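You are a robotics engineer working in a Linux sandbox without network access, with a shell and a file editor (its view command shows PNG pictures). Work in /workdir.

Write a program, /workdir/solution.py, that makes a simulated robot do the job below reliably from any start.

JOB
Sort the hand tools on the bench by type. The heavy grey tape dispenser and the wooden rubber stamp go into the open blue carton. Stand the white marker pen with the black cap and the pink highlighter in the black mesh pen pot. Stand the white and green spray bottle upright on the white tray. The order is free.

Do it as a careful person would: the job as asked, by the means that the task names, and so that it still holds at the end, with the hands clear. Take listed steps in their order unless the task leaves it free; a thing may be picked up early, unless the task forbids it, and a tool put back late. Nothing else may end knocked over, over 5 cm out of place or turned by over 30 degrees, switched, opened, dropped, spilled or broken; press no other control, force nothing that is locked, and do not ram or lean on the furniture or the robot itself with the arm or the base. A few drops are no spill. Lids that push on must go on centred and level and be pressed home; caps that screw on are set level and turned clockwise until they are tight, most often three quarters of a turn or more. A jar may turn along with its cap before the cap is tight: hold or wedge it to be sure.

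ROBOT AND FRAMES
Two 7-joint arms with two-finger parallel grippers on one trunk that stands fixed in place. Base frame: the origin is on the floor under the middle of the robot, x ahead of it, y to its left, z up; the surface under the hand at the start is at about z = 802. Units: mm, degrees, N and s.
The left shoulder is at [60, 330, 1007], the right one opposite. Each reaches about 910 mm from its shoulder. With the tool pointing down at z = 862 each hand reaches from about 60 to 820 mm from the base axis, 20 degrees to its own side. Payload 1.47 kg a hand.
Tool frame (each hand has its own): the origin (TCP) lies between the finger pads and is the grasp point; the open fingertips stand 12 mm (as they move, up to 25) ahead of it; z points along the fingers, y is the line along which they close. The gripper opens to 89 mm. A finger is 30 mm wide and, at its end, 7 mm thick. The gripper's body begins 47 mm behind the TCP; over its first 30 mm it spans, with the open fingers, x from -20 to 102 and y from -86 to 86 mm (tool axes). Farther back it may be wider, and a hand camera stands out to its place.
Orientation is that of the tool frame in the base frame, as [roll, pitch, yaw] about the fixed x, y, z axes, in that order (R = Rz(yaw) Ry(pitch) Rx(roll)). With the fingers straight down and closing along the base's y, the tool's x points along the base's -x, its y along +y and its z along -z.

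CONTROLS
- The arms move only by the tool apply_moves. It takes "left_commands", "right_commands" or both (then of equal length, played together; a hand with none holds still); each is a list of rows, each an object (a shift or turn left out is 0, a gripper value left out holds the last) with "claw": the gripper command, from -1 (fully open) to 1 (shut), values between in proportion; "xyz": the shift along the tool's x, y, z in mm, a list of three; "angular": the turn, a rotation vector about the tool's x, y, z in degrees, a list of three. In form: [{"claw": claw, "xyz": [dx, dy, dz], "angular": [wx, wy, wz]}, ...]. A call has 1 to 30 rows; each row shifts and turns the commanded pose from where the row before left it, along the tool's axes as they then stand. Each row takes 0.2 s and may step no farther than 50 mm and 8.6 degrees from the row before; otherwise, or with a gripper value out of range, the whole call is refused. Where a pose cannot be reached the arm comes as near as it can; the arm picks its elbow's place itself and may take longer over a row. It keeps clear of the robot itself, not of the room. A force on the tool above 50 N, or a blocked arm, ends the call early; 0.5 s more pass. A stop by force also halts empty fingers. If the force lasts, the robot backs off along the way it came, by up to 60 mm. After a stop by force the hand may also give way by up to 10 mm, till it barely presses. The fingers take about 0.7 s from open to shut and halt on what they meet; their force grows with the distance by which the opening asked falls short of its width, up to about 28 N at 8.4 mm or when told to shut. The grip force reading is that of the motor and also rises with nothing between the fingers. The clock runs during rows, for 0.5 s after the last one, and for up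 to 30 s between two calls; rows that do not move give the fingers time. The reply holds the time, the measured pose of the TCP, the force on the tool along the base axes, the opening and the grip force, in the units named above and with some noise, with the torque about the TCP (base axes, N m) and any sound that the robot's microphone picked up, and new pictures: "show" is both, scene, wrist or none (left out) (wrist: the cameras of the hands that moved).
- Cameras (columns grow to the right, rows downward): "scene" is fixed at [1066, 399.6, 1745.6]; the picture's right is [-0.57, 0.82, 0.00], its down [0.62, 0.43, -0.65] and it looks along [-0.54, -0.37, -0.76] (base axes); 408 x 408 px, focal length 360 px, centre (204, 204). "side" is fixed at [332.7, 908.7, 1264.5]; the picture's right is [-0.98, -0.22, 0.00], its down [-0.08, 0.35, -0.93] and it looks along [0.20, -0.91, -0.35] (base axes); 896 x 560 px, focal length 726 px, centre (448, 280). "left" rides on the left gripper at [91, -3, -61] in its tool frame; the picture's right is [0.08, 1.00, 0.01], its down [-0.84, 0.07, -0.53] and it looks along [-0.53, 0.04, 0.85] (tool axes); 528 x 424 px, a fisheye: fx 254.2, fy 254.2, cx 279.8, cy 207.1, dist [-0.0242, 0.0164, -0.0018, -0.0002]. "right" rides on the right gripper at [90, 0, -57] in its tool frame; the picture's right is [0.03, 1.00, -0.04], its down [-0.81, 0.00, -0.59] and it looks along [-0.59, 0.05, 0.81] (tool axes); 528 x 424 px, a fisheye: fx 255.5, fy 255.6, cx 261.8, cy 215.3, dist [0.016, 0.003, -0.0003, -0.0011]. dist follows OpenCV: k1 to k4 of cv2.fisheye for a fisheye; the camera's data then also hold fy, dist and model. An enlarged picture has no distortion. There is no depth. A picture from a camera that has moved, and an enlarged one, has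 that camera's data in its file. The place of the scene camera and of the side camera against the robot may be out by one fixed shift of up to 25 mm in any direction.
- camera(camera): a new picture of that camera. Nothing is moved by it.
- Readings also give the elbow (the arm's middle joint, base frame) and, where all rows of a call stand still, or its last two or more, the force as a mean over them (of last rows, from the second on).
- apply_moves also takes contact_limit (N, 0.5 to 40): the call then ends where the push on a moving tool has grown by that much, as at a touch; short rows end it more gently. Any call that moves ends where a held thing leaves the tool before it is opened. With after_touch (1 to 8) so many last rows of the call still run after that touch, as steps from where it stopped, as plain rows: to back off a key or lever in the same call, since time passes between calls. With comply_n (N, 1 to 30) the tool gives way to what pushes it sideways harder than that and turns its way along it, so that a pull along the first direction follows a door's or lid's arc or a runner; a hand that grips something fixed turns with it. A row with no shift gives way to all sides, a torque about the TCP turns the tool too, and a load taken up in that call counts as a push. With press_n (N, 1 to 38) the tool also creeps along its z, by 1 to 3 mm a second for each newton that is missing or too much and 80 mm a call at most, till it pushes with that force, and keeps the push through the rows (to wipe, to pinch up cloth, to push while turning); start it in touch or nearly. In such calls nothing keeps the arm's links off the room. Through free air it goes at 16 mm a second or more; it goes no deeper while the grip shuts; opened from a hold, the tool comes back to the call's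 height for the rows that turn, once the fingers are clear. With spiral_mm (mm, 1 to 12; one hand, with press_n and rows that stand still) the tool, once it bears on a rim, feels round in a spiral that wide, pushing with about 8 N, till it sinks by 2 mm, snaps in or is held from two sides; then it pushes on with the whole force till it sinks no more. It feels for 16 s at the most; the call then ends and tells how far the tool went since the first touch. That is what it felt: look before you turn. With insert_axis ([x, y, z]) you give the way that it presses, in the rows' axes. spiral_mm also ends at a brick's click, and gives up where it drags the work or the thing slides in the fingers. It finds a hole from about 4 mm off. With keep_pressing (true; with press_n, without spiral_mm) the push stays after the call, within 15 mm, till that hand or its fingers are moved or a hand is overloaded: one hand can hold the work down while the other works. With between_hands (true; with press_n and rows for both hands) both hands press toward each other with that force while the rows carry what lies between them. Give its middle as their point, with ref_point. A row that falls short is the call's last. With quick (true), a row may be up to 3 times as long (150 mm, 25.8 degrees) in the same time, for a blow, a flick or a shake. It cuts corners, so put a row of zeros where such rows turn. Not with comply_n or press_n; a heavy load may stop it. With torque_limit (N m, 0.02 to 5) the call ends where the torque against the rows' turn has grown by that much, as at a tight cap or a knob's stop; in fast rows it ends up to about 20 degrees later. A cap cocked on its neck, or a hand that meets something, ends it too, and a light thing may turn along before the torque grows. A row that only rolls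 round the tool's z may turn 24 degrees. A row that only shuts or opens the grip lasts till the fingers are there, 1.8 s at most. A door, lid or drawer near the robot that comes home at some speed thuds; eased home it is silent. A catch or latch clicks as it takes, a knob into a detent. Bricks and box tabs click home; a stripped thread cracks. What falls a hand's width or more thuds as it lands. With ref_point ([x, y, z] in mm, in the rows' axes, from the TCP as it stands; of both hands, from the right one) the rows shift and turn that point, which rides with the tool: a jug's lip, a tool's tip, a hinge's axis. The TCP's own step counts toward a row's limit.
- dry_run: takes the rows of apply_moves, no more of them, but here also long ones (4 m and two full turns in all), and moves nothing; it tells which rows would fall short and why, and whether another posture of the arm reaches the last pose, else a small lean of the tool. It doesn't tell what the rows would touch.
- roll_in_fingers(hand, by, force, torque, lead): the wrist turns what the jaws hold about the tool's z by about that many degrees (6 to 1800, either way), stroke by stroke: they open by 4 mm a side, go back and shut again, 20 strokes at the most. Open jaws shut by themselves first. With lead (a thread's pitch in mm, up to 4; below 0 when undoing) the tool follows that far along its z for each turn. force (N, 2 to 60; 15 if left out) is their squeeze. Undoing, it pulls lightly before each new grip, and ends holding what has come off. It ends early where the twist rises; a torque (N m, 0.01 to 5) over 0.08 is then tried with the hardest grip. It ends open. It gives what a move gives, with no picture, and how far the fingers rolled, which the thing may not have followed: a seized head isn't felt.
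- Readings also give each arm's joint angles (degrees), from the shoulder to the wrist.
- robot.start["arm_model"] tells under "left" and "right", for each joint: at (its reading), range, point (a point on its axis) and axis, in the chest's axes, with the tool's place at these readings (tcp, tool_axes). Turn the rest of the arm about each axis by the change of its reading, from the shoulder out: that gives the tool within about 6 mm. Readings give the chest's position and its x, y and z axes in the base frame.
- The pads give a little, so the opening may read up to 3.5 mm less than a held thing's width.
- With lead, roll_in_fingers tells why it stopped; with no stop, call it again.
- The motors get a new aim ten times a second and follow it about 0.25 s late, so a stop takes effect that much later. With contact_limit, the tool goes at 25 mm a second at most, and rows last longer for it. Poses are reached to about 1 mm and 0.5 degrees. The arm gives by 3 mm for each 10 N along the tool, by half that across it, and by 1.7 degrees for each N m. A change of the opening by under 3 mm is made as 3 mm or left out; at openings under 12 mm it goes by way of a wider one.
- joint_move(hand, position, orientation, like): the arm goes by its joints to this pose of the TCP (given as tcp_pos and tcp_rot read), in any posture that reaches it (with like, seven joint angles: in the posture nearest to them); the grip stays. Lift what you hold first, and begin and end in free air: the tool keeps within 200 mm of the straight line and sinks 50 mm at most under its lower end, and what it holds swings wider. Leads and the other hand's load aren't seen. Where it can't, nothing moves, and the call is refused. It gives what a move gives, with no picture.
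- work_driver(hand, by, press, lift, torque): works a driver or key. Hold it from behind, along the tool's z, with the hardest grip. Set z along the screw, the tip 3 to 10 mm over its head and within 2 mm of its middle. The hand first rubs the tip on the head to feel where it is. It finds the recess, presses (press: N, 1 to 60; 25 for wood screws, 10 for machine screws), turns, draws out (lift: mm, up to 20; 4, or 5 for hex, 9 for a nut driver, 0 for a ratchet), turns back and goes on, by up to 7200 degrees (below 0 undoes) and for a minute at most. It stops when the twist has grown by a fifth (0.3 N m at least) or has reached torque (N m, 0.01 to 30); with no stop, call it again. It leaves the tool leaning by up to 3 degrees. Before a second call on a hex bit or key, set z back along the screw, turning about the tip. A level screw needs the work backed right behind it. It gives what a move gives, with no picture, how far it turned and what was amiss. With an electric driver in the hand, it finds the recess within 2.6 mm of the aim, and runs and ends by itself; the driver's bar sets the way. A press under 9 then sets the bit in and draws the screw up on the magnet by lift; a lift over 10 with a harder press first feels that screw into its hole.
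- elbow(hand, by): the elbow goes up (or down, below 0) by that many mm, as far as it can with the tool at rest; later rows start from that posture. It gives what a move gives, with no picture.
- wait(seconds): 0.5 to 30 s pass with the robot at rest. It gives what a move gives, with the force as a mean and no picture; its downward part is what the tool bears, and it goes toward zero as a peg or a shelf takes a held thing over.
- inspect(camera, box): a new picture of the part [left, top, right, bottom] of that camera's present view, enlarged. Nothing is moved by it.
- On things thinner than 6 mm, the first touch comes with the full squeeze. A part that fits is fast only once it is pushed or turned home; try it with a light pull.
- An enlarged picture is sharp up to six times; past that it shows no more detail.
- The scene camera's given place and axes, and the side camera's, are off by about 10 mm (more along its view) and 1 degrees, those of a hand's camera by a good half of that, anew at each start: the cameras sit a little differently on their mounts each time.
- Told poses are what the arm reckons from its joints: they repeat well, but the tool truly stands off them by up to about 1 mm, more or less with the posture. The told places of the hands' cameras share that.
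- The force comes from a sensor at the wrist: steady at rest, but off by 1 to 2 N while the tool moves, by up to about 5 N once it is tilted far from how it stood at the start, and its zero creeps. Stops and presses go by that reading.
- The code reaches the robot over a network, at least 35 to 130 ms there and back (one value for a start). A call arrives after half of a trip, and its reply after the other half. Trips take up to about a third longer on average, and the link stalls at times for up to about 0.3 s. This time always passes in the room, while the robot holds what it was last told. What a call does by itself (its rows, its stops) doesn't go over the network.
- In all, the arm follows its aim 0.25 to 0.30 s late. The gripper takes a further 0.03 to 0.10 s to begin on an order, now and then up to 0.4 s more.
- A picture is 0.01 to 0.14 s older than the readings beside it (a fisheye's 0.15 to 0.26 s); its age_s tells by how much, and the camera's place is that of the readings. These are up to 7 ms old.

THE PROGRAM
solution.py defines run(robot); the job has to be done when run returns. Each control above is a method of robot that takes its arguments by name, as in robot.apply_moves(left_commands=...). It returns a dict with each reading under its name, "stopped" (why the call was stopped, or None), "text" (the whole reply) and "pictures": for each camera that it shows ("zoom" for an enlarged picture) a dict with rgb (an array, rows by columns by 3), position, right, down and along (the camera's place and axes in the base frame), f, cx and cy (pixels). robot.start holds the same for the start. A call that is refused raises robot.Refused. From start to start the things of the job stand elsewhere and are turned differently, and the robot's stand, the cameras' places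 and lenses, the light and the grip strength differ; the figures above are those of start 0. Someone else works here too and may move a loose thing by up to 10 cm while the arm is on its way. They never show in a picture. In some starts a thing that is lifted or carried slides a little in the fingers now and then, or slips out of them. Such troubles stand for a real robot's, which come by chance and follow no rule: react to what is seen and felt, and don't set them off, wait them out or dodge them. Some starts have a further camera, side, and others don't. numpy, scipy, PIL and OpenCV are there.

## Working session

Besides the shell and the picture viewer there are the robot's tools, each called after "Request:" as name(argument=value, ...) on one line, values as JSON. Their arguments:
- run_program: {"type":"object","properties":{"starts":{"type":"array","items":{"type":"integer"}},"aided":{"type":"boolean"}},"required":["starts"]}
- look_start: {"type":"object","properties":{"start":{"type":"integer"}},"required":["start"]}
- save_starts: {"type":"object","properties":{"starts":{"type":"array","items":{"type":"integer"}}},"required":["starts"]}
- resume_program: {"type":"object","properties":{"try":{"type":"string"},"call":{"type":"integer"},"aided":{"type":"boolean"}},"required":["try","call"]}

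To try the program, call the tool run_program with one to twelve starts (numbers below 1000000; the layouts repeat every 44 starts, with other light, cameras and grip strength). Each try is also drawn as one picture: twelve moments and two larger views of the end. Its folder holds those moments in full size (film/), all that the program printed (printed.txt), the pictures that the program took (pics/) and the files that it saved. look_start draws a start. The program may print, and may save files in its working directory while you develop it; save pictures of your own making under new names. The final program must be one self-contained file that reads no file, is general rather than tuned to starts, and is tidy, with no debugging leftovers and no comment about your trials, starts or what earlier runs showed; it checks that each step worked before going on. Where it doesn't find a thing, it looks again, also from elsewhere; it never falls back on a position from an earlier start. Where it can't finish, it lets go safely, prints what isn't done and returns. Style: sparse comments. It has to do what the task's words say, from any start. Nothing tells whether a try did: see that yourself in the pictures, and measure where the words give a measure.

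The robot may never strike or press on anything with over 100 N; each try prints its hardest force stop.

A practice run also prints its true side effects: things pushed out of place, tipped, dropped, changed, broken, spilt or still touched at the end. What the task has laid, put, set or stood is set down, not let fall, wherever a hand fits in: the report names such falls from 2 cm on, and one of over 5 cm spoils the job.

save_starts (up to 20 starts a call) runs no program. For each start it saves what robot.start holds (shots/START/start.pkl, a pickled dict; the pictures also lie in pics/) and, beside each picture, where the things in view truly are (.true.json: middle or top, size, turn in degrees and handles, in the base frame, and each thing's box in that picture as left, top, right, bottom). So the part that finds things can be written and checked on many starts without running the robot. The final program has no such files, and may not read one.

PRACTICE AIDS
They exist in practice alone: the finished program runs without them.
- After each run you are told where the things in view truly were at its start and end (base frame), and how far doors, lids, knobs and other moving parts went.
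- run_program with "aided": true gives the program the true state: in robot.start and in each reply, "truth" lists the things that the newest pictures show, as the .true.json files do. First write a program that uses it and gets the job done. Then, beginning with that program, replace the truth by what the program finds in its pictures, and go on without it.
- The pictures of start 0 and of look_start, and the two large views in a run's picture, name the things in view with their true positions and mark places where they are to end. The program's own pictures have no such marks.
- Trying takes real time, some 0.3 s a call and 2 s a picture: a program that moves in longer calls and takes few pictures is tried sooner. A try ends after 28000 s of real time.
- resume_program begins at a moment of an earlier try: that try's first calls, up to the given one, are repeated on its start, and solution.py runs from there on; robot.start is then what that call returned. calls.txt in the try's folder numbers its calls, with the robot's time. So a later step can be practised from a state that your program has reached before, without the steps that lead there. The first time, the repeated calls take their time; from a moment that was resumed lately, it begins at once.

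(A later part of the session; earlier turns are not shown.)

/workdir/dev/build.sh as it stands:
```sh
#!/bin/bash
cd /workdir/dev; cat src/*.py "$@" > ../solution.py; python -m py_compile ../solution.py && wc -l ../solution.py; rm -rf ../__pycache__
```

```bash
cd /workdir/dev && cat src/d_arm.py src/e_plan.py
```

```text
# ---------------------------------------------------------------- the arms

FULL_OPENING = 89
WRIST_BACK, WRIST_ASIDE, ARM_SPAN = 247, 76, 640


class Setback(Exception):
    """A step did not work out."""


def fingertip(opening):
    """How far the fingertips stand ahead of the TCP."""
    return np.sqrt(55 ** 2 - (opening / 2 - 9) ** 2) - 30


def release_opening(width):
    return min(width + 16, FULL_OPENING)


def hand_blocks(opening):
    tip, half = fingertip(opening), opening / 2
    blocks = [Block((-27, 27), (-52, 52), (-100, -47)), Block((-38, 38), (-50, 50), (-190, -95)),
              Block((-60, -30), (-19, 19), (-126, -82)), Block((74, 116), (-19, 19), (-102, -60)),
              Block((35, 80), (-8, 8), (-125, -92))]
    for side in (-1, 1):
        blocks += [Block((-15, 15), (side * half, side * (half + 7)), (tip - 14, tip)),
                   Block((-16, 16), (side * half, side * (half + 13)), (tip - 41, tip - 8)),
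                   Block((-15, 15), (side * (half + 2), side * (half + 22)), (tip - 60, tip - 40)),
                   Block((-15, 15), (side * half, side * (half + 36)), (tip - 72, tip - 52)),
                   Block((-12, 12), (side * (half + 20), side * (55 + 0.38 * opening)), (tip - 95, tip - 64))]
    return blocks


def hand_balls(opening):
    return np.vstack([block.balls(19) for block in hand_blocks(opening)])


def carry_balls(frames, balls):
    centres = carry(frames, balls[:, :3])
    return np.concatenate([centres, np.broadcast_to(balls[:, 3:], centres.shape[:-1] + (1,))], -1)


class Arm:
    """One arm's readings and kinematics."""

    def __init__(self, start, name):
        model = start["arm_model"][name]
        chest = pose(np.array(start["chest axes"]).T, start["chest position"])
        self.name = name
        self.side, self.other = (1, "right") if name == "left" else (-1, "left")
        self.zero, self.limits = np.array(model["at"]), np.array(model["range"]).T
        self.points = carry(chest, np.array(model["point"]))
        self.axes = unit(np.array(model["axis"])) @ chest[:3, :3].T
        self.skews = np.array([np.cross(np.eye(3), axis) for axis in self.axes])
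        self.flange = chest @ pose(Rotation.from_matrix(np.array(model["tool_axes"]).T).as_matrix(), model["tcp"])
        self.shoulder = self.points[0]
        self.read(start)
        self.lens = start["pictures"][name]
        self.camera = inv(self.tool) @ camera_pose(self.lens)
        self.correction, self.grey = np.eye(4), None
        self.held = self.hold = None
        self.load = 0

    def read(self, reply):
        rotation = Rotation.from_euler("xyz", reply[self.name + "_tcp_rot"], degrees=True).as_matrix()
        self.tool = pose(rotation, reply[self.name + "_tcp_pos"])
        self.joints = np.array(reply[self.name + "_joint angles"])
        self.opening = reply[self.name + "_grip_width"]
        self.force = np.array(reply[self.name + "_force"])

    def forward(self, joints):
        """Tool poses, joint points and joint axes for rows of joint angles."""
        angles = np.radians(joints - self.zero)[..., None, None]
        rotation, offset, points, axes = np.tile(np.eye(3), (len(joints), 1, 1)), 0, [], []
        for i, skew in enumerate(self.skews):
            points.append(rotation @ self.points[i] + offset)
            axes.append(rotation @ self.axes[i])
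            rotation = rotation @ (np.eye(3) + np.sin(angles[:, i]) * skew + (1 - np.cos(angles[:, i])) * (skew @ skew))
            offset = points[-1] - rotation @ self.points[i]
        return pose(rotation, offset) @ self.flange, np.stack(points, 1), np.stack(axes, 1)

    def follow(self, joints, paths):
        """Joint angles along paths of tool poses, and each path's strain (inf if it can't be followed)."""
        joints, track, strain = np.broadcast_to(joints, (len(paths), 7)), [], np.zeros(len(paths))
        for goal in paths.swapaxes(0, 1):
            before = joints
            for _ in range(3):
                tool, points, axes = self.forward(joints)
                twist = np.cross(tool[:, :3, :3], goal[:, :3, :3], axis=1).sum(2) / 2
                error = np.c_[origin(goal) - origin(tool), 300 * twist]
                slopes = np.concatenate([np.cross(axes, origin(tool)[:, None] - points), 300 * axes], 2)
                pull = np.linalg.solve(slopes.swapaxes(1, 2) @ slopes + 50 * np.eye(6), error[..., None])
                joints = (joints + np.degrees(slopes @ pull)[..., 0].clip(-25, 25)).clip(*self.limits)
            spare = np.minimum(joints - self.limits[0], self.limits[1] - joints).min(1)
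            span = norm(points[:, 4] - self.shoulder, axis=1)
            jump = abs(joints - before).max(1)
            cost = 2 * ramp(spare, 20, 0) + ramp(span, ARM_SPAN - 30, ARM_SPAN) + 2 * ramp(jump, 18, 40)
            lost = (norm(error, axis=1) > 4) | (spare < 2) | (span > ARM_SPAN + 3) | (jump > 40)
            strain = np.maximum(strain, np.where(lost, np.inf, cost))
            track.append(joints)
        return np.stack(track, 1), strain

    def awkwardness(self, tools):
        """A quick cost of tool poses: inf out of reach, more the farther the hand is twisted."""
        forward = tools[..., :3, 2]
        reach = origin(tools) - WRIST_BACK * forward - self.shoulder
        along = (reach * forward).sum(-1)
        span = np.hypot(along, norm(reach - along[..., None] * forward, axis=-1) - WRIST_ASIDE)
        twist = (1 - (unit(np.cross(reach, Z)) * tools[..., :3, 1]).sum(-1)) / 2
        return np.where((span > ARM_SPAN) | (span < 190), np.inf, twist ** 2 + ramp(span, ARM_SPAN - 40, ARM_SPAN))

    def link_balls(self, joints):
        _, points, axes = self.forward(joints.reshape(-1, 7))
        shoulder, elbow, wrist, knuckle = (points[:, i] for i in (0, 3, 4, 6))
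        forearm = axes[:, 4] * ((elbow - wrist) * axes[:, 4]).sum(1, keepdims=True)
        balls = [(knuckle + k * axes[:, 6], 46) for k in (-30, 30)]
        balls += [(wrist + k * axes[:, 5], 52) for k in (-40, 40)]
        balls += [(wrist + k * forearm, 62) for k in (0.2, 0.4, 0.6, 0.8)]
        balls += [(shoulder + k * (elbow - shoulder), 85) for k in (0, 0.35, 0.7, 1)]
        balls += [(shoulder - k * Z, 70) for k in (100, 200)]
        balls = np.stack([np.c_[centre, np.full(len(centre), radius)] for centre, radius in balls], 1)
        return balls.reshape(joints.shape[:-1] + balls.shape[1:])

    def balls(self):
        return np.vstack([self.link_balls(self.joints), carry_balls(self.tool, hand_balls(self.opening)[::4])])

    def outlines(self, camera):
        """Corners of the hand's pieces, a little enlarged, for masking pictures."""
        blocks = [block for block in hand_blocks(self.opening) if camera or block.centre[0] < 30]
        return [carry(self.tool, block.corners + 2 * np.sign(block.corners - block.centre)) for block in blocks]

    def window(self, target, radius):
        """The box of the camera's fisheye picture that shows a ball, or else the bench at large."""
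        size, focal = np.array(self.lens["rgb"].shape[1::-1]), self.lens["f"]
        aside, half = (0, -20), 175
        if target is not None:
            sight = carry(inv(self.tool @ self.camera), target[None])[0]
            half = int(np.clip(focal * radius / norm(sight), 45, 165))
            aside = (focal * np.arctan2(norm(sight[:2]), sight[2]) * unit(sight[:2])).clip(half - 195, 195 - half)
        middle = (np.array([self.lens["cx"], self.lens["cy"]]) + aside).clip(half, size - half).astype(int)
        return np.r_[middle - half, middle + half].tolist()

    def perch(self, target=None):
        """A pose high and to the side, with the camera turned toward the target."""
        position = np.array([330, 420 * self.side, 1320])
        sight = (np.array([650, 200 * self.side, BENCH_HEIGHT]) if target is None else target) - position
        lean = np.degrees(np.arctan2(norm(sight[:2]), -sight[2]))
        return tool_pose(position, np.clip(heading(sight + 150 * X), -50, 50), np.clip(lean + 22, 35, 65))

    def rows(self, frames, stride, swing=8):
        """Rows for apply_moves that lead through the poses, easing in and out."""
        frames = np.concatenate([[self.tool], frames])
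        distance, angle = apart(frames[:-1], frames[1:])
        effort = np.r_[0, np.cumsum(np.maximum(distance / stride, angle / swing) + 1e-6)]
        counts = np.arange(1, np.ceil(effort[-1]) + 3)
        pace = np.minimum(counts, counts[::-1]).clip(1, 3)
        marks = np.interp(pace.cumsum() / pace.sum() * effort[-1], effort, range(len(frames)))
        index = marks.astype(int).clip(0, len(frames) - 2)
        frames = np.concatenate([[self.tool], blend(frames[index], frames[index + 1], marks - index)])
        steps = inv(frames[:-1]) @ frames[1:]
        return [{"xyz": origin(step).tolist(), "angular": rotation_vector(step).tolist()} for step in steps]


# ---------------------------------------------------------------- planning

LEG_SAMPLES = (6, 22, 3, 6)

# Rows of the lift above a route's lower end, the bend to the side and the added height at its end.
DETOURS = np.array([(lift, 0, 0) for lift in (0, 20, 50, 100, 150, 220, 320)]
                   + [(5, bend, 0) for bend in (-240, -160, -80, 80, 160, 240)]
                   + [(0, 0, 40), (0, 0, 90), (50, 0, 70), (20, 0, 160), (20, -120, 70), (20, 120, 70)])


@dataclass
class Route:
    """Four legs of tool poses: up, across, down to the entry, and in to the goal."""
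    cost: float
    legs: list
    joints: np.ndarray
    choice: int

    @property
    def entry(self):
        return self.legs[2][-1]

    @property
    def goal(self):
        return self.legs[3][-1]


@dataclass
class Pick:
    cost: float
    arm: Arm
    grip: Grip
    opening: float
    route: Route
    thing: Thing
    places: Callable
    hoist: np.ndarray


def clearance(balls, things):
    """The least gap, up to 40 mm, between each set of balls and the things."""
    sets = balls.reshape(-1, *balls.shape[-2:])
    centres, radii = sets[..., :3], sets[..., 3]
    middle = centres.mean(1)
    extent = (norm(centres - middle[:, None], axis=2) + radii).max(1)
    gap = np.full(len(sets), 40.0)
    for thing in things:
        back = inv(thing.pose)
        for block in thing.blocks:
            near = (block.distance(carry(back, middle)) < extent + gap) & (gap > -8)
            distance = block.distance(carry(back, centres[near].reshape(-1, 3))).reshape(radii[near].shape)
            gap[near] = np.minimum(gap[near], (distance - radii[near]).min(1))
    return gap.reshape(balls.shape[:-2])


def tightness(gap, ample, least):
    return np.where(gap < least, np.inf, 2.5 * ramp(gap, ample, least) ** 2)


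def line(a, b, count):
    return blend(a[:, None], b[:, None], np.arange(1, count + 1) / count)


def sweep(a, b, long_way, bend, count):
    """Like line, but bent aside, and turning about the vertical by the short way or the long one."""
    change = b[:, :3, :3] @ a[:, :3, :3].swapaxes(1, 2)
    spin = np.degrees(np.arctan2(change[:, 1, 0] - change[:, 0, 1], change[:, 0, 0] + change[:, 1, 1]))
    spin -= 360 * np.sign(spin) * long_way
    share = np.arange(1, count + 1) / count
    frames = line(a, pose((turn(Z, -spin) @ b)[:, :3, :3], origin(b)), count)
    turned = turn(Z, spin[:, None] * share) @ frames
    aside = np.outer(bend, np.sin(np.pi * share))[..., None] * unit(np.cross(origin(b) - origin(a), Z))[:, None]
    return pose(turned[..., :3, :3], origin(frames) + aside), abs(spin)


def raised(frames, height):
    return shift(z=(height - frames[..., 2, 3]).clip(0)) @ frames


def varied(frames, costs, count):
    """Indices of cheap poses that differ from each other."""
    costs, chosen = costs.copy(), []
    while len(chosen) < count and np.isfinite(costs).any():
        chosen.append(costs.argmin())
        change = frames - frames[chosen[-1]]
        costs += 1.5 * ramp(norm(origin(change), axis=1) / 80 + norm(change[:, :3, :3], axis=(1, 2)), 1, 0)
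        costs[chosen[-1]] = np.inf
    return np.array(chosen, int)


class Planner:
    """Chooses grasps, places and the ways between them, among the things as last seen."""

    def __init__(self, arms, scene):
        self.arms, self.scene = arms, scene
        self.random, self.variety = np.random.default_rng(0), 0

    def whim(self, options):
        """Small random costs, so that a step that failed is tried in another way."""
        return self.variety * self.random.random(len(options))

    def headroom(self, tools):
        """The height of the hand's body over the bench."""
        corners = np.vstack([block.corners for block in hand_blocks(FULL_OPENING)[:4]])
        return (tools[..., 2, :3] @ corners.T).min(-1) + tools[..., 2, 3] - self.scene.level

    def pose_costs(self, arm, goals, entries):
        return (arm.awkwardness(goals) + arm.awkwardness(entries)) / 2 + tightness(self.headroom(goals), 35, 10)

    def routes(self, arm, tool, joints, goals, entries, costs, balls, held=None):
        """Feasible routes from a pose to some of the goals, cheapest first."""
        things = self.scene.known(held)
        order, totals = np.argsort(costs)[:np.isfinite(costs).sum()], np.full(len(costs), np.inf)
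        for first in range(0, len(order), 300):
            some = order[first:first + 300]
            if (totals < costs[some[0]] - 0.3).sum() > 20:
                break
            some = some[clearance(carry_balls(goals[some], balls), things) > 1]
            if len(some):
                gap = clearance(carry_balls(line(entries[some], goals[some], 4), balls), things).min(1)
                totals[some] = costs[some] + tightness(gap, 14, 1)
        chosen = varied(goals, totals, 12)
        if not len(chosen):
            return
        choice, variant, long_way = grid(chosen, range(len(DETOURS)), (0, 1))
        lift, bend, crest = DETOURS[variant].T
        start, entry = np.broadcast_to(tool, (len(choice), 4, 4)), entries[choice]
        height = np.minimum(tool[2, 3], entry[:, 2, 3]) + lift
        up, over = raised(start, height), shift(z=crest) @ raised(entry, height)
        across, spin = sweep(up, over, long_way, bend, LEG_SAMPLES[1])
        legs = [line(start, up, LEG_SAMPLES[0]), across, line(over, entry, LEG_SAMPLES[2]),
                line(entry, goals[choice], LEG_SAMPLES[3])]
        paths = np.concatenate(legs, 1)
        track, strain = arm.follow(joints, paths)
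        care = 8 if held is self.scene.bottle else 3 if held else 1
        effort = (care * (lift + crest / 2) + spin + 2 * abs(bend)) / 500
        queue = [(cost, False, i) for i, cost in enumerate(totals[choice] + strain + effort) if np.isfinite(cost)]
        heapq.heapify(queue)
        served = set()
        while queue:
            cost, checked, i = heapq.heappop(queue)
            if choice[i] in served or np.isinf(cost):
                continue
            if checked:
                served.add(choice[i])
                yield Route(cost, [leg[i] for leg in legs], track[i, -1], choice[i])
            else:
                heapq.heappush(queue, (cost + self.risk(arm, tool, paths[i], track[i], balls, held), True, i))

    def risk(self, arm, tool, path, track, balls, held):
        """The cost of passing close to things or the bench; loads go low and stay over the bench."""
        things, flight = self.scene.known(held), slice(LEG_SAMPLES[0], sum(LEG_SAMPLES[:2]) + 1)
        hand = carry_balls(np.concatenate([[tool], path[:-LEG_SAMPLES[3]]]), balls)
        gap = clearance(hand, things)
        height = (hand[flight, :, 2] - hand[flight, :, 3]).min() - self.scene.level - 10
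        margin = min(1, norm(hand[flight, :, :3] - hand[flight.start, :, :3], axis=2).max() / 150)
        free = min(gap[flight].min(), height)
        if gap.min() < min(1, gap[0] - 2) or free < 8 * margin:
            return np.inf
        cost = self.arm_risk(arm, path, track, balls, things)
        if held:
            free = max(free, min(clearance(hand[flight] + [0, 0, 15, 0], things).min(), height + 15))
            inland = 0.5 * (hand[:, :, 2].min(1) - self.scene.level) + 50
            cost += 4 * (~self.scene.on_bench(hand[:, -1, :3], inland)).mean()
        return cost + tightness(free, 2 + 30 * margin, 8 * margin)

    def arm_risk(self, arm, path, track, balls, things):
        """The cost of coming close to the other arm, and of the links' coming close to anything."""
        links = arm.link_balls(track)
        other = self.arms[arm.other].balls()
        own = np.concatenate([links, carry_balls(path, balls[::4])], 1)[::2].reshape(-1, 4)
        between = (cdist(own[:, :3], other[:, :3]) - own[:, 3:] - other[:, 3]).min()
        return (tightness(between, 60, 10) + tightness(clearance(links, things).min(), 30, 3)
                + tightness((links[:, :8, 2] - links[:, :8, 3]).min() - self.scene.level, 40, 15))

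    def free_route(self, arm, goals, costs=0):
        """A route for the empty hand to one of the poses, or None."""
        costs, balls = costs + np.zeros(len(goals)), hand_balls(arm.opening)
        return next(self.routes(arm, arm.tool, arm.joints, goals, goals, costs, balls), None)

    def vantage(self, arm, target):
        """A route to where the hand's camera looks steeply down on a point, or None."""
        azimuth, tilt, distance = grid(range(-90, 91, 30), range(10, 80, 15), (300, 400))
        goals = tool_pose(target, azimuth, tilt) @ shift(z=-distance)
        return self.free_route(arm, goals, tilt / 40 + arm.awkwardness(goals) + self.whim(goals))

    def way_out(self, arm):
        """The end of the clearest short way out from among the things."""
        ways = unit(Z - np.outer((0, 0.3, 0.6, 1), Z + arm.tool[:3, 2]))
        ends = pose(position=80 * ways) @ arm.tool
        paths = line(np.broadcast_to(arm.tool, ends.shape), ends, 10)
        track, strain = arm.follow(arm.joints, paths)
        balls = np.concatenate([carry_balls(paths, hand_balls(arm.opening)), arm.link_balls(track)], 2)
        gap = clearance(balls, self.scene.known())
        return ends[(gap.min(1) + gap.mean(1) / 10 - strain.clip(None, 6)).argmax()]

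    def hoists(self, arm, route, thing, width):
        """Ways to lift a thing as motions in the base frame, each with its cost and last joint angles."""
        if thing is not self.scene.bottle or thing.pose[2, 2] > 0.9:
            return [(0, shift(z=[25]), route.joints)]
        # A fallen bottle is raised with its base on the bench, as the pads can't bear its weight sideways.
        axis, share, things = thing.pose[:3, 2], np.linspace(0, 1, 16), self.scene.known(thing)
        raising = turn(unit(np.cross(axis, Z)), share * np.degrees(np.arccos(axis[2]))) @ thing.pose
        balls = np.vstack([hand_balls(width), carry_balls(inv(route.goal) @ thing.pose, thing.balls())])
        ways = []
        for spin, drag in zip(*grid(range(-135, 136, 45), (25, 110, 200))):
            bases = origin(thing.pose) + np.outer(share * drag, axis)
            frames = pose((turn(Z, spin * share ** 2) @ raising)[:, :3, :3], bases)
            frames = thing.resting(frames, thing.foot() + share * (self.scene.ground(bases) + 3 - thing.foot()))
            motions = np.concatenate([frames, shift(z=[22]) @ frames[-1]]) @ inv(thing.pose)
            path = motions @ route.goal
            (track,), (strain,) = arm.follow(route.joints, path[None])
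            if np.isfinite(strain) and self.scene.on_bench(bases[-1:], 20)[0]:
                gap = clearance(carry_balls(path, balls), things)
                cost = strain + abs(spin) / 200 + self.arm_risk(arm, path, track, balls, things)
                ways.append((cost + tightness(gap.min(), 20, min(1, gap[0] - 4)), motions[1:], track[-1]))
        return sorted((way for way in ways if np.isfinite(way[0])), key=lambda way: way[0])[:3]

    def grasps(self, thing, frame, grip):
        """Tool poses for a grip on a thing in a pose, and their costs."""
        axis, point = frame[:3, :3] @ grip.axis, carry(frame, np.array([grip.point]))[0]
        upright = abs(axis[2]) > 0.7
        if grip.round and upright:
            azimuths = np.arange(0, 360, 15)
        else:
            azimuths = heading(axis) + np.array([0, 180]) + (0 if grip.round else 90)
        azimuth, tilt = grid(azimuths, np.arange(-grip.tilt, grip.tilt + 1, 10))
        tools = tool_pose(point, azimuth, tilt) @ shift(z=grip.depth - fingertip(grip.width))
        tips = carry(tools, lattice((-15, 15), 0, fingertip(grip.width)))
        short = (thing.foot(frame) + 1 - tips[..., 2].min(1)).clip(0)
        tools[:, :3, 3] += short[:, None] * (Z + unit(tools[:, :3, 2].round(3) * [1, 1, 0]))
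        return tools, grip.cost + 0.3 * (tilt / grip.tilt) ** 2 + (np.inf if upright and not grip.round else 0)

    def home_places(self, thing):
        """Poses of a thing in its holder, their costs and the height to come in from."""
        scene, holder = self.scene, self.scene.homes[thing]
        if holder is scene.pot:
            spots = np.vstack([[(0, 0, 0)], oval(12, 12, 0, 6), oval(22, 22, 0, 12)])
            stances, stance_costs = turn(Y, [90, -90, 78, -78, 102, -102]), np.array([0.1, 0.1, 0, 0, 0, 0])
        else:
            spots = lattice(np.arange(-105, 106, 15), np.arange(-105, 106, 15), 0)
            stances = np.array(thing.rests if holder is scene.carton else thing.rests[:1])
            stance_costs = 3 * (1 - stances[:, 2, 2])
        spot, yaw, stance = grid(range(len(spots)), np.arange(0, 360, 15), range(len(stances)))
        frames = holder.pose @ pose(position=spots[spot]) @ turn(Z, yaw) @ stances[stance]
        frames = thing.resting(frames, scene.level + FLOOR)
        gap = clearance(carry_balls(frames, thing.balls()), scene.known(thing))
        keep = (gap > 1) & holder.holds(thing.centre(frames), 10)
        costs = stance_costs[stance] + holder.centring * (norm(spots[spot], axis=1) / 100) ** 2
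        costs += 0.4 * tightness(gap, 25, 1)
        return frames[keep], costs[keep], holder.entry

    def bench_places(self, thing):
        """Like home_places, but on the bare bench, where the thing is well placed for a new grasp."""
        frames = (pose(position=self.scene.bare)[:, None] @ turn(Z, np.arange(0, 360, 30))).reshape(-1, 4, 4)
        frames = thing.resting(frames, self.scene.level)
        tools, costs = self.grasps(thing, np.eye(4), thing.grips[0])
        home, goals, easiest = self.home_places(thing), frames[:, None] @ tools, np.full(len(frames), 8.0)
        for arm in self.arms.values():
            total = costs + self.onward(arm, tools, home) + self.pose_costs(arm, goals, goals @ shift(z=-80))
            easiest = np.minimum(easiest, total.min(1))
        gap = clearance(carry_balls(frames, thing.balls() + [0, 0, 0, 45]), self.scene.known(thing))
        return frames, easiest + tightness(gap, 40, -5), 35

    def onward(self, arm, holds, places):
        """For tool poses in a thing's frame, the least that putting it down could cost."""
        frames, costs, height = places
        return np.array([(costs + self.pose_costs(arm, frames @ hold, shift(z=height) @ frames @ hold)).min(initial=np.inf)
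                         for hold in holds])

    def put_routes(self, arm, tool, joints, thing, hold, width, places):
        frames, costs, height = places
        goals = frames @ inv(hold)
        entries = shift(z=height) @ goals
        costs = costs + self.pose_costs(arm, goals, entries) + self.whim(goals)
        balls = np.vstack([hand_balls(release_opening(width)), carry_balls(hold, thing.balls())])
        return self.routes(arm, tool, joints, goals, entries, costs, balls, thing)

    def picks(self, arm, thing, grip, slack, places):
        """Ways to a grip, ordered by their cost plus the least that putting down could cost."""
        tools, costs = self.grasps(thing, thing.pose, grip)
        entries = tools @ shift(z=-80)
        costs = costs + self.pose_costs(arm, tools, entries) + self.whim(tools)
        costs[clearance(carry_balls(tools, hand_balls(grip.width + 12)), [thing]) < 0] = np.inf
        onward, usable = np.zeros(len(tools)), np.isfinite(costs)
        onward[usable] = self.onward(arm, inv(thing.pose) @ tools[usable], places)
        opening = min(grip.width + slack, FULL_OPENING)
        for route in self.routes(arm, arm.tool, arm.joints, tools, entries, costs + onward, hand_balls(opening)):
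            yield route.cost, route.cost - onward[route.choice], arm, grip, opening, route

    def best_pick(self, arms, thing, places):
        """The cheapest pick from which one of the places can be reached, or None."""
        best, least, targets = None, np.inf, places(thing)
        for slack in (28, 12):
            options = [self.picks(arm, thing, grip, slack, targets) for arm in arms for grip in thing.grips]
            options = heapq.merge(*options, key=lambda option: option[0])
            for number, (bound, cost, arm, grip, opening, route) in enumerate(options):
                if bound > least - 0.15 * number:
                    break
                for strain, hoist, joints in self.hoists(arm, route, thing, grip.width):
                    tool, hold = hoist[-1] @ route.goal, inv(route.goal) @ thing.pose
                    put = next(self.put_routes(arm, tool, joints, thing, hold, grip.width, targets), None)
                    if put and cost + strain + put.cost < least:
                        least = cost + strain + put.cost
                        best = Pick(least, arm, grip, opening, route, thing, places, hoist)
            if best:
                break
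        return best
```

```bash
cd /workdir/dev && cat tail.py x2.py lg.sh
```

```text
# ======== dev only
import pickle as _pk, time as _tm, traceback as _tb
np.set_printoptions(precision=1, suppress=True, linewidth=220)
_NM = {'carton': 'display carton', 'tray': 'weighing tray'}
_G = [0.]; _W = [0.]; _P = []; _L = []; _V = []; _T = {}; _J = []
def _log(*a): _L.append(' '.join(f'{x:.2f}' if isinstance(x, float) else str(x) for x in a))
def _err(t, F=None):
    u = _T.get(_NM.get(t.name, t.name)); F = t.pose if F is None else F
    if F is None: return 'none'
    if not u: return f'at {t.centre(F)}'
    c = t.centre(F) - (u['centre'] if 'centre' in u else np.array(u['top']) + [0, 0, 8])
    return f"err {c} yaw {(heading(F[:3, 0]) - u['yaw'] + 90) % 180 - 90:.0f} ttilt {u.get('tilt')}"
def _wrap(cls, name, after=None, before=None):
    f = getattr(cls, name)
    def g(*a, **k):
        st = before(*a, **k) if before else None
        r = f(*a, **k)
        if after: after(r, st, *a, **k)
        return r
    setattr(cls, name, g)
def _tilt(F): return float(np.degrees(np.arccos(-F[2, 2].clip(-1, 1))) * np.sign(F[2, 0] + 1e-6))
_S = []
_bf = best_fit
def best_fit(*a, **k):
    r = _bf(*a, **k); _S.append(round(float(r[1]), 2)); return r
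def _pre(s, t, *a, **k): _S.clear(); return t.pose
def _snap(job):
    for v in _V[-2:]: v['poses'] = {t.name: t.pose for t in job.scene.things}; v['level'] = job.scene.level
def _trk(r, st, s, t, views, least=0):
    _snap(_J[0])
    if (r is not None and (not r or t.moved(st) > 0)) or not least: _log("    track" if least else "  TRACK", t.name, r, list(_S), 'moved', float(t.moved(st)), _err(t))
_wrap(Scene, 'find', lambda r, st, s, t, v: (_snap(_J[0]), _log('  find', t.name, r, list(_S), _err(t))), _pre)
_wrap(Scene, 'track', _trk, _pre)
_wrap(Job, 'check_hold', lambda r, st, s, arm, v: (_snap(s), _log('  hold', list(_S), 'moved', float(arm.held.moved(st)), 'rot', rotation_vector(inv(arm.tool) @ arm.held.pose @ inv(st) @ arm.tool), _err(arm.held))), lambda s, arm, v: _pre(s, arm.held))
def _lk(v, st, s, arm, *a, **k):
    _V.append(dict(jpg=cv2.imencode('.jpg', v.rgb, [1, 97])[1], f=v.focal, c=v.middle + .5, told=v.told, hand=v.hand, blocks=v.blocks, balls=v.balls, truth=dict(_T),
                   before={t.name: t.pose for t in s.scene.things}, arms={n: (a.tool, a.joints, a.opening, a.held and a.held.name, a.hold) for n, a in s.arms.items()})); _log('   view', len(_V) - 1, arm.name)
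_wrap(Job, 'look', _lk)
_wrap(Planner, 'best_pick', lambda k, st, s, arms, t, *a, **kw: _log('PICK', t.name, *([k.arm.name, float(k.cost), 'grip', k.grip.point, 'tilt', _tilt(k.route.goal), 'open', k.opening] if k else [None]), 'cpu', _tm.process_time() - st), lambda *a, **k: _tm.process_time())
_wrap(Job, 'travel', lambda r, st, s, arm, ro: _log('  travelled', float(ro.cost), 'tilt', _tilt(ro.goal)))
_wrap(Job, 'grasp', lambda r, st, s, pick, *a: _log('  GRASPED weight', pick.arm.load))
class _R:
    def __init__(s, r): s.r = r; s.start = r.start; s.Refused = r.Refused
    def __getattr__(s, n):
        def f(**k):
            if _P: _G.append(_tm.process_time() - _P[0]); _W.append(_tm.time() - _P[1])
            try: r = getattr(s.r, n)(**k)
            except s.r.Refused as e: _log('REFUSED', n, e); raise
            _P[:] = _tm.process_time(), _tm.time()
            _T.update({t['name']: t for t in r.get('truth') or []})
            if 'left_tcp_pos' in r:
                h = k.get('hand') or ('left' if 'left_commands' in k else 'right'); rows = k.get(h + '_commands', [])
                if rows != [{}] or r['stopped']:
                    _log('      >', h[0], r['clock'], n[:5], len(rows), k.get('contact_limit', ''), np.array(r[h + '_tcp_pos']), 'q', np.array(r[h + '_joint angles']).round().astype(int), 'F', np.array(r[h + '_force']), r[h + '_torque'], 'w', r[h + '_grip_width'], r[h + '_grip_force'], r['stopped'] or '', *[v for q, v in r.items() if 'sound' in q])
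            return r
        return f
_print = print
def print(*a): _log('PRINT', *a); _print(*a)
_run = run
_wrap(Job, '__init__', lambda r, st, s, *a: _J.append(s))
def run(robot):
    for x in (_L, _V, _T, _J): x.clear()
    t0 = _tm.process_time()
    try: _run(_R(robot))
    except Exception: print(_tb.format_exc()[-900:])
    import resource, os; _log('cpu', _tm.process_time() - t0, 'mem', resource.getrusage(0).ru_maxrss // 1024, 'gap', max(_G), 'wall', max(_W))
    open('log.txt', 'w').write('\n'.join(_L))
    _pk.dump((_V, {n: (a.correction, a.grey) for n, a in _J[0].arms.items()}, robot.start), open('d.pkl', 'wb'))

# ======== dev only: let go of things on purpose to exercise the recovery code
_rng = [None]; _dropped = set()
_TIP = 0.6
_travel = Job.travel
def _drop_travel(s, arm, route):
    if _rng[0] is None: _rng[0] = np.random.default_rng(int(abs(s.robot.start['left_tcp_pos'][0]) * 10))
    rng, t = _rng[0], arm.held
    if not t or t in _dropped: return _travel(s, arm, route)
    _dropped.add(t)
    path = np.concatenate(route.legs[:3]); n = rng.integers(5, len(path))
    if t is s.scene.bottle and rng.random() < _TIP:
        for _ in range(50):
            n = rng.integers(6, 20); an = rng.random() * 360; F = path[n] @ arm.hold; d = turn(Z, an)[:3, 0]
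            pts = origin(F) + np.outer([60, 120, 180, 240, 300], d)
            if s.scene.on_bench(pts, 60).all() and clearance(np.c_[pts, [70] * 5], [s.scene.pot, s.scene.carton]) > 0 and pts[2, 0] < 760: break
        s.move(arm, path[:n + 1], 20)
        P = pose(position=origin(t.pose))
        s.play(arm, arm.rows([shift(z=-10) @ P @ turn(np.cross(Z, d), 32) @ inv(P) @ arm.tool], 20)); rows = []
    else:
        rows = arm.rows(path[:n + 1], 15 if arm.load > 3 else 25)
    k = max(0, len(rows) - 5); s.play(arm, rows[:k]); rows = rows[k:] + [{} for _ in range(4)]
    rows[0]['claw'] = -1 if t is s.scene.bottle else max(-1, 1 - 2 * (arm.opening + 25) / 89)
    _log('PRINT DROP', t.name, n, 'height', float(t.foot() - s.scene.level))
    s.play(arm, rows + [{'claw': 1}, {}, {}])
    raise Setback('drop did not happen')
Job.travel = _drop_travel
#!/bin/bash
# lg.sh RUN : short story of each try
for d in /workdir/runs/$1_start*; do echo "== $d $(grep ^cpu $d/log.txt)"; grep -E 'PRINT|REFUSED|False|^  find|moved ([2-9][0-9]|[0-9]{3})\.' $d/log.txt | tail -n +10 | cut -c1-${2:-150}; done
```

```bash
cd /workdir/dev && ./build.sh && tail -8 ../solution.py
```

```text
1573 ../solution.py
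                self.recover()


def run(robot):
    job = Job(robot)
    job.work()
    for thing in job.undone():
        print(f"Not done: the {thing.name} was not seen in its place ({job.scene.homes[thing].name}).")
```

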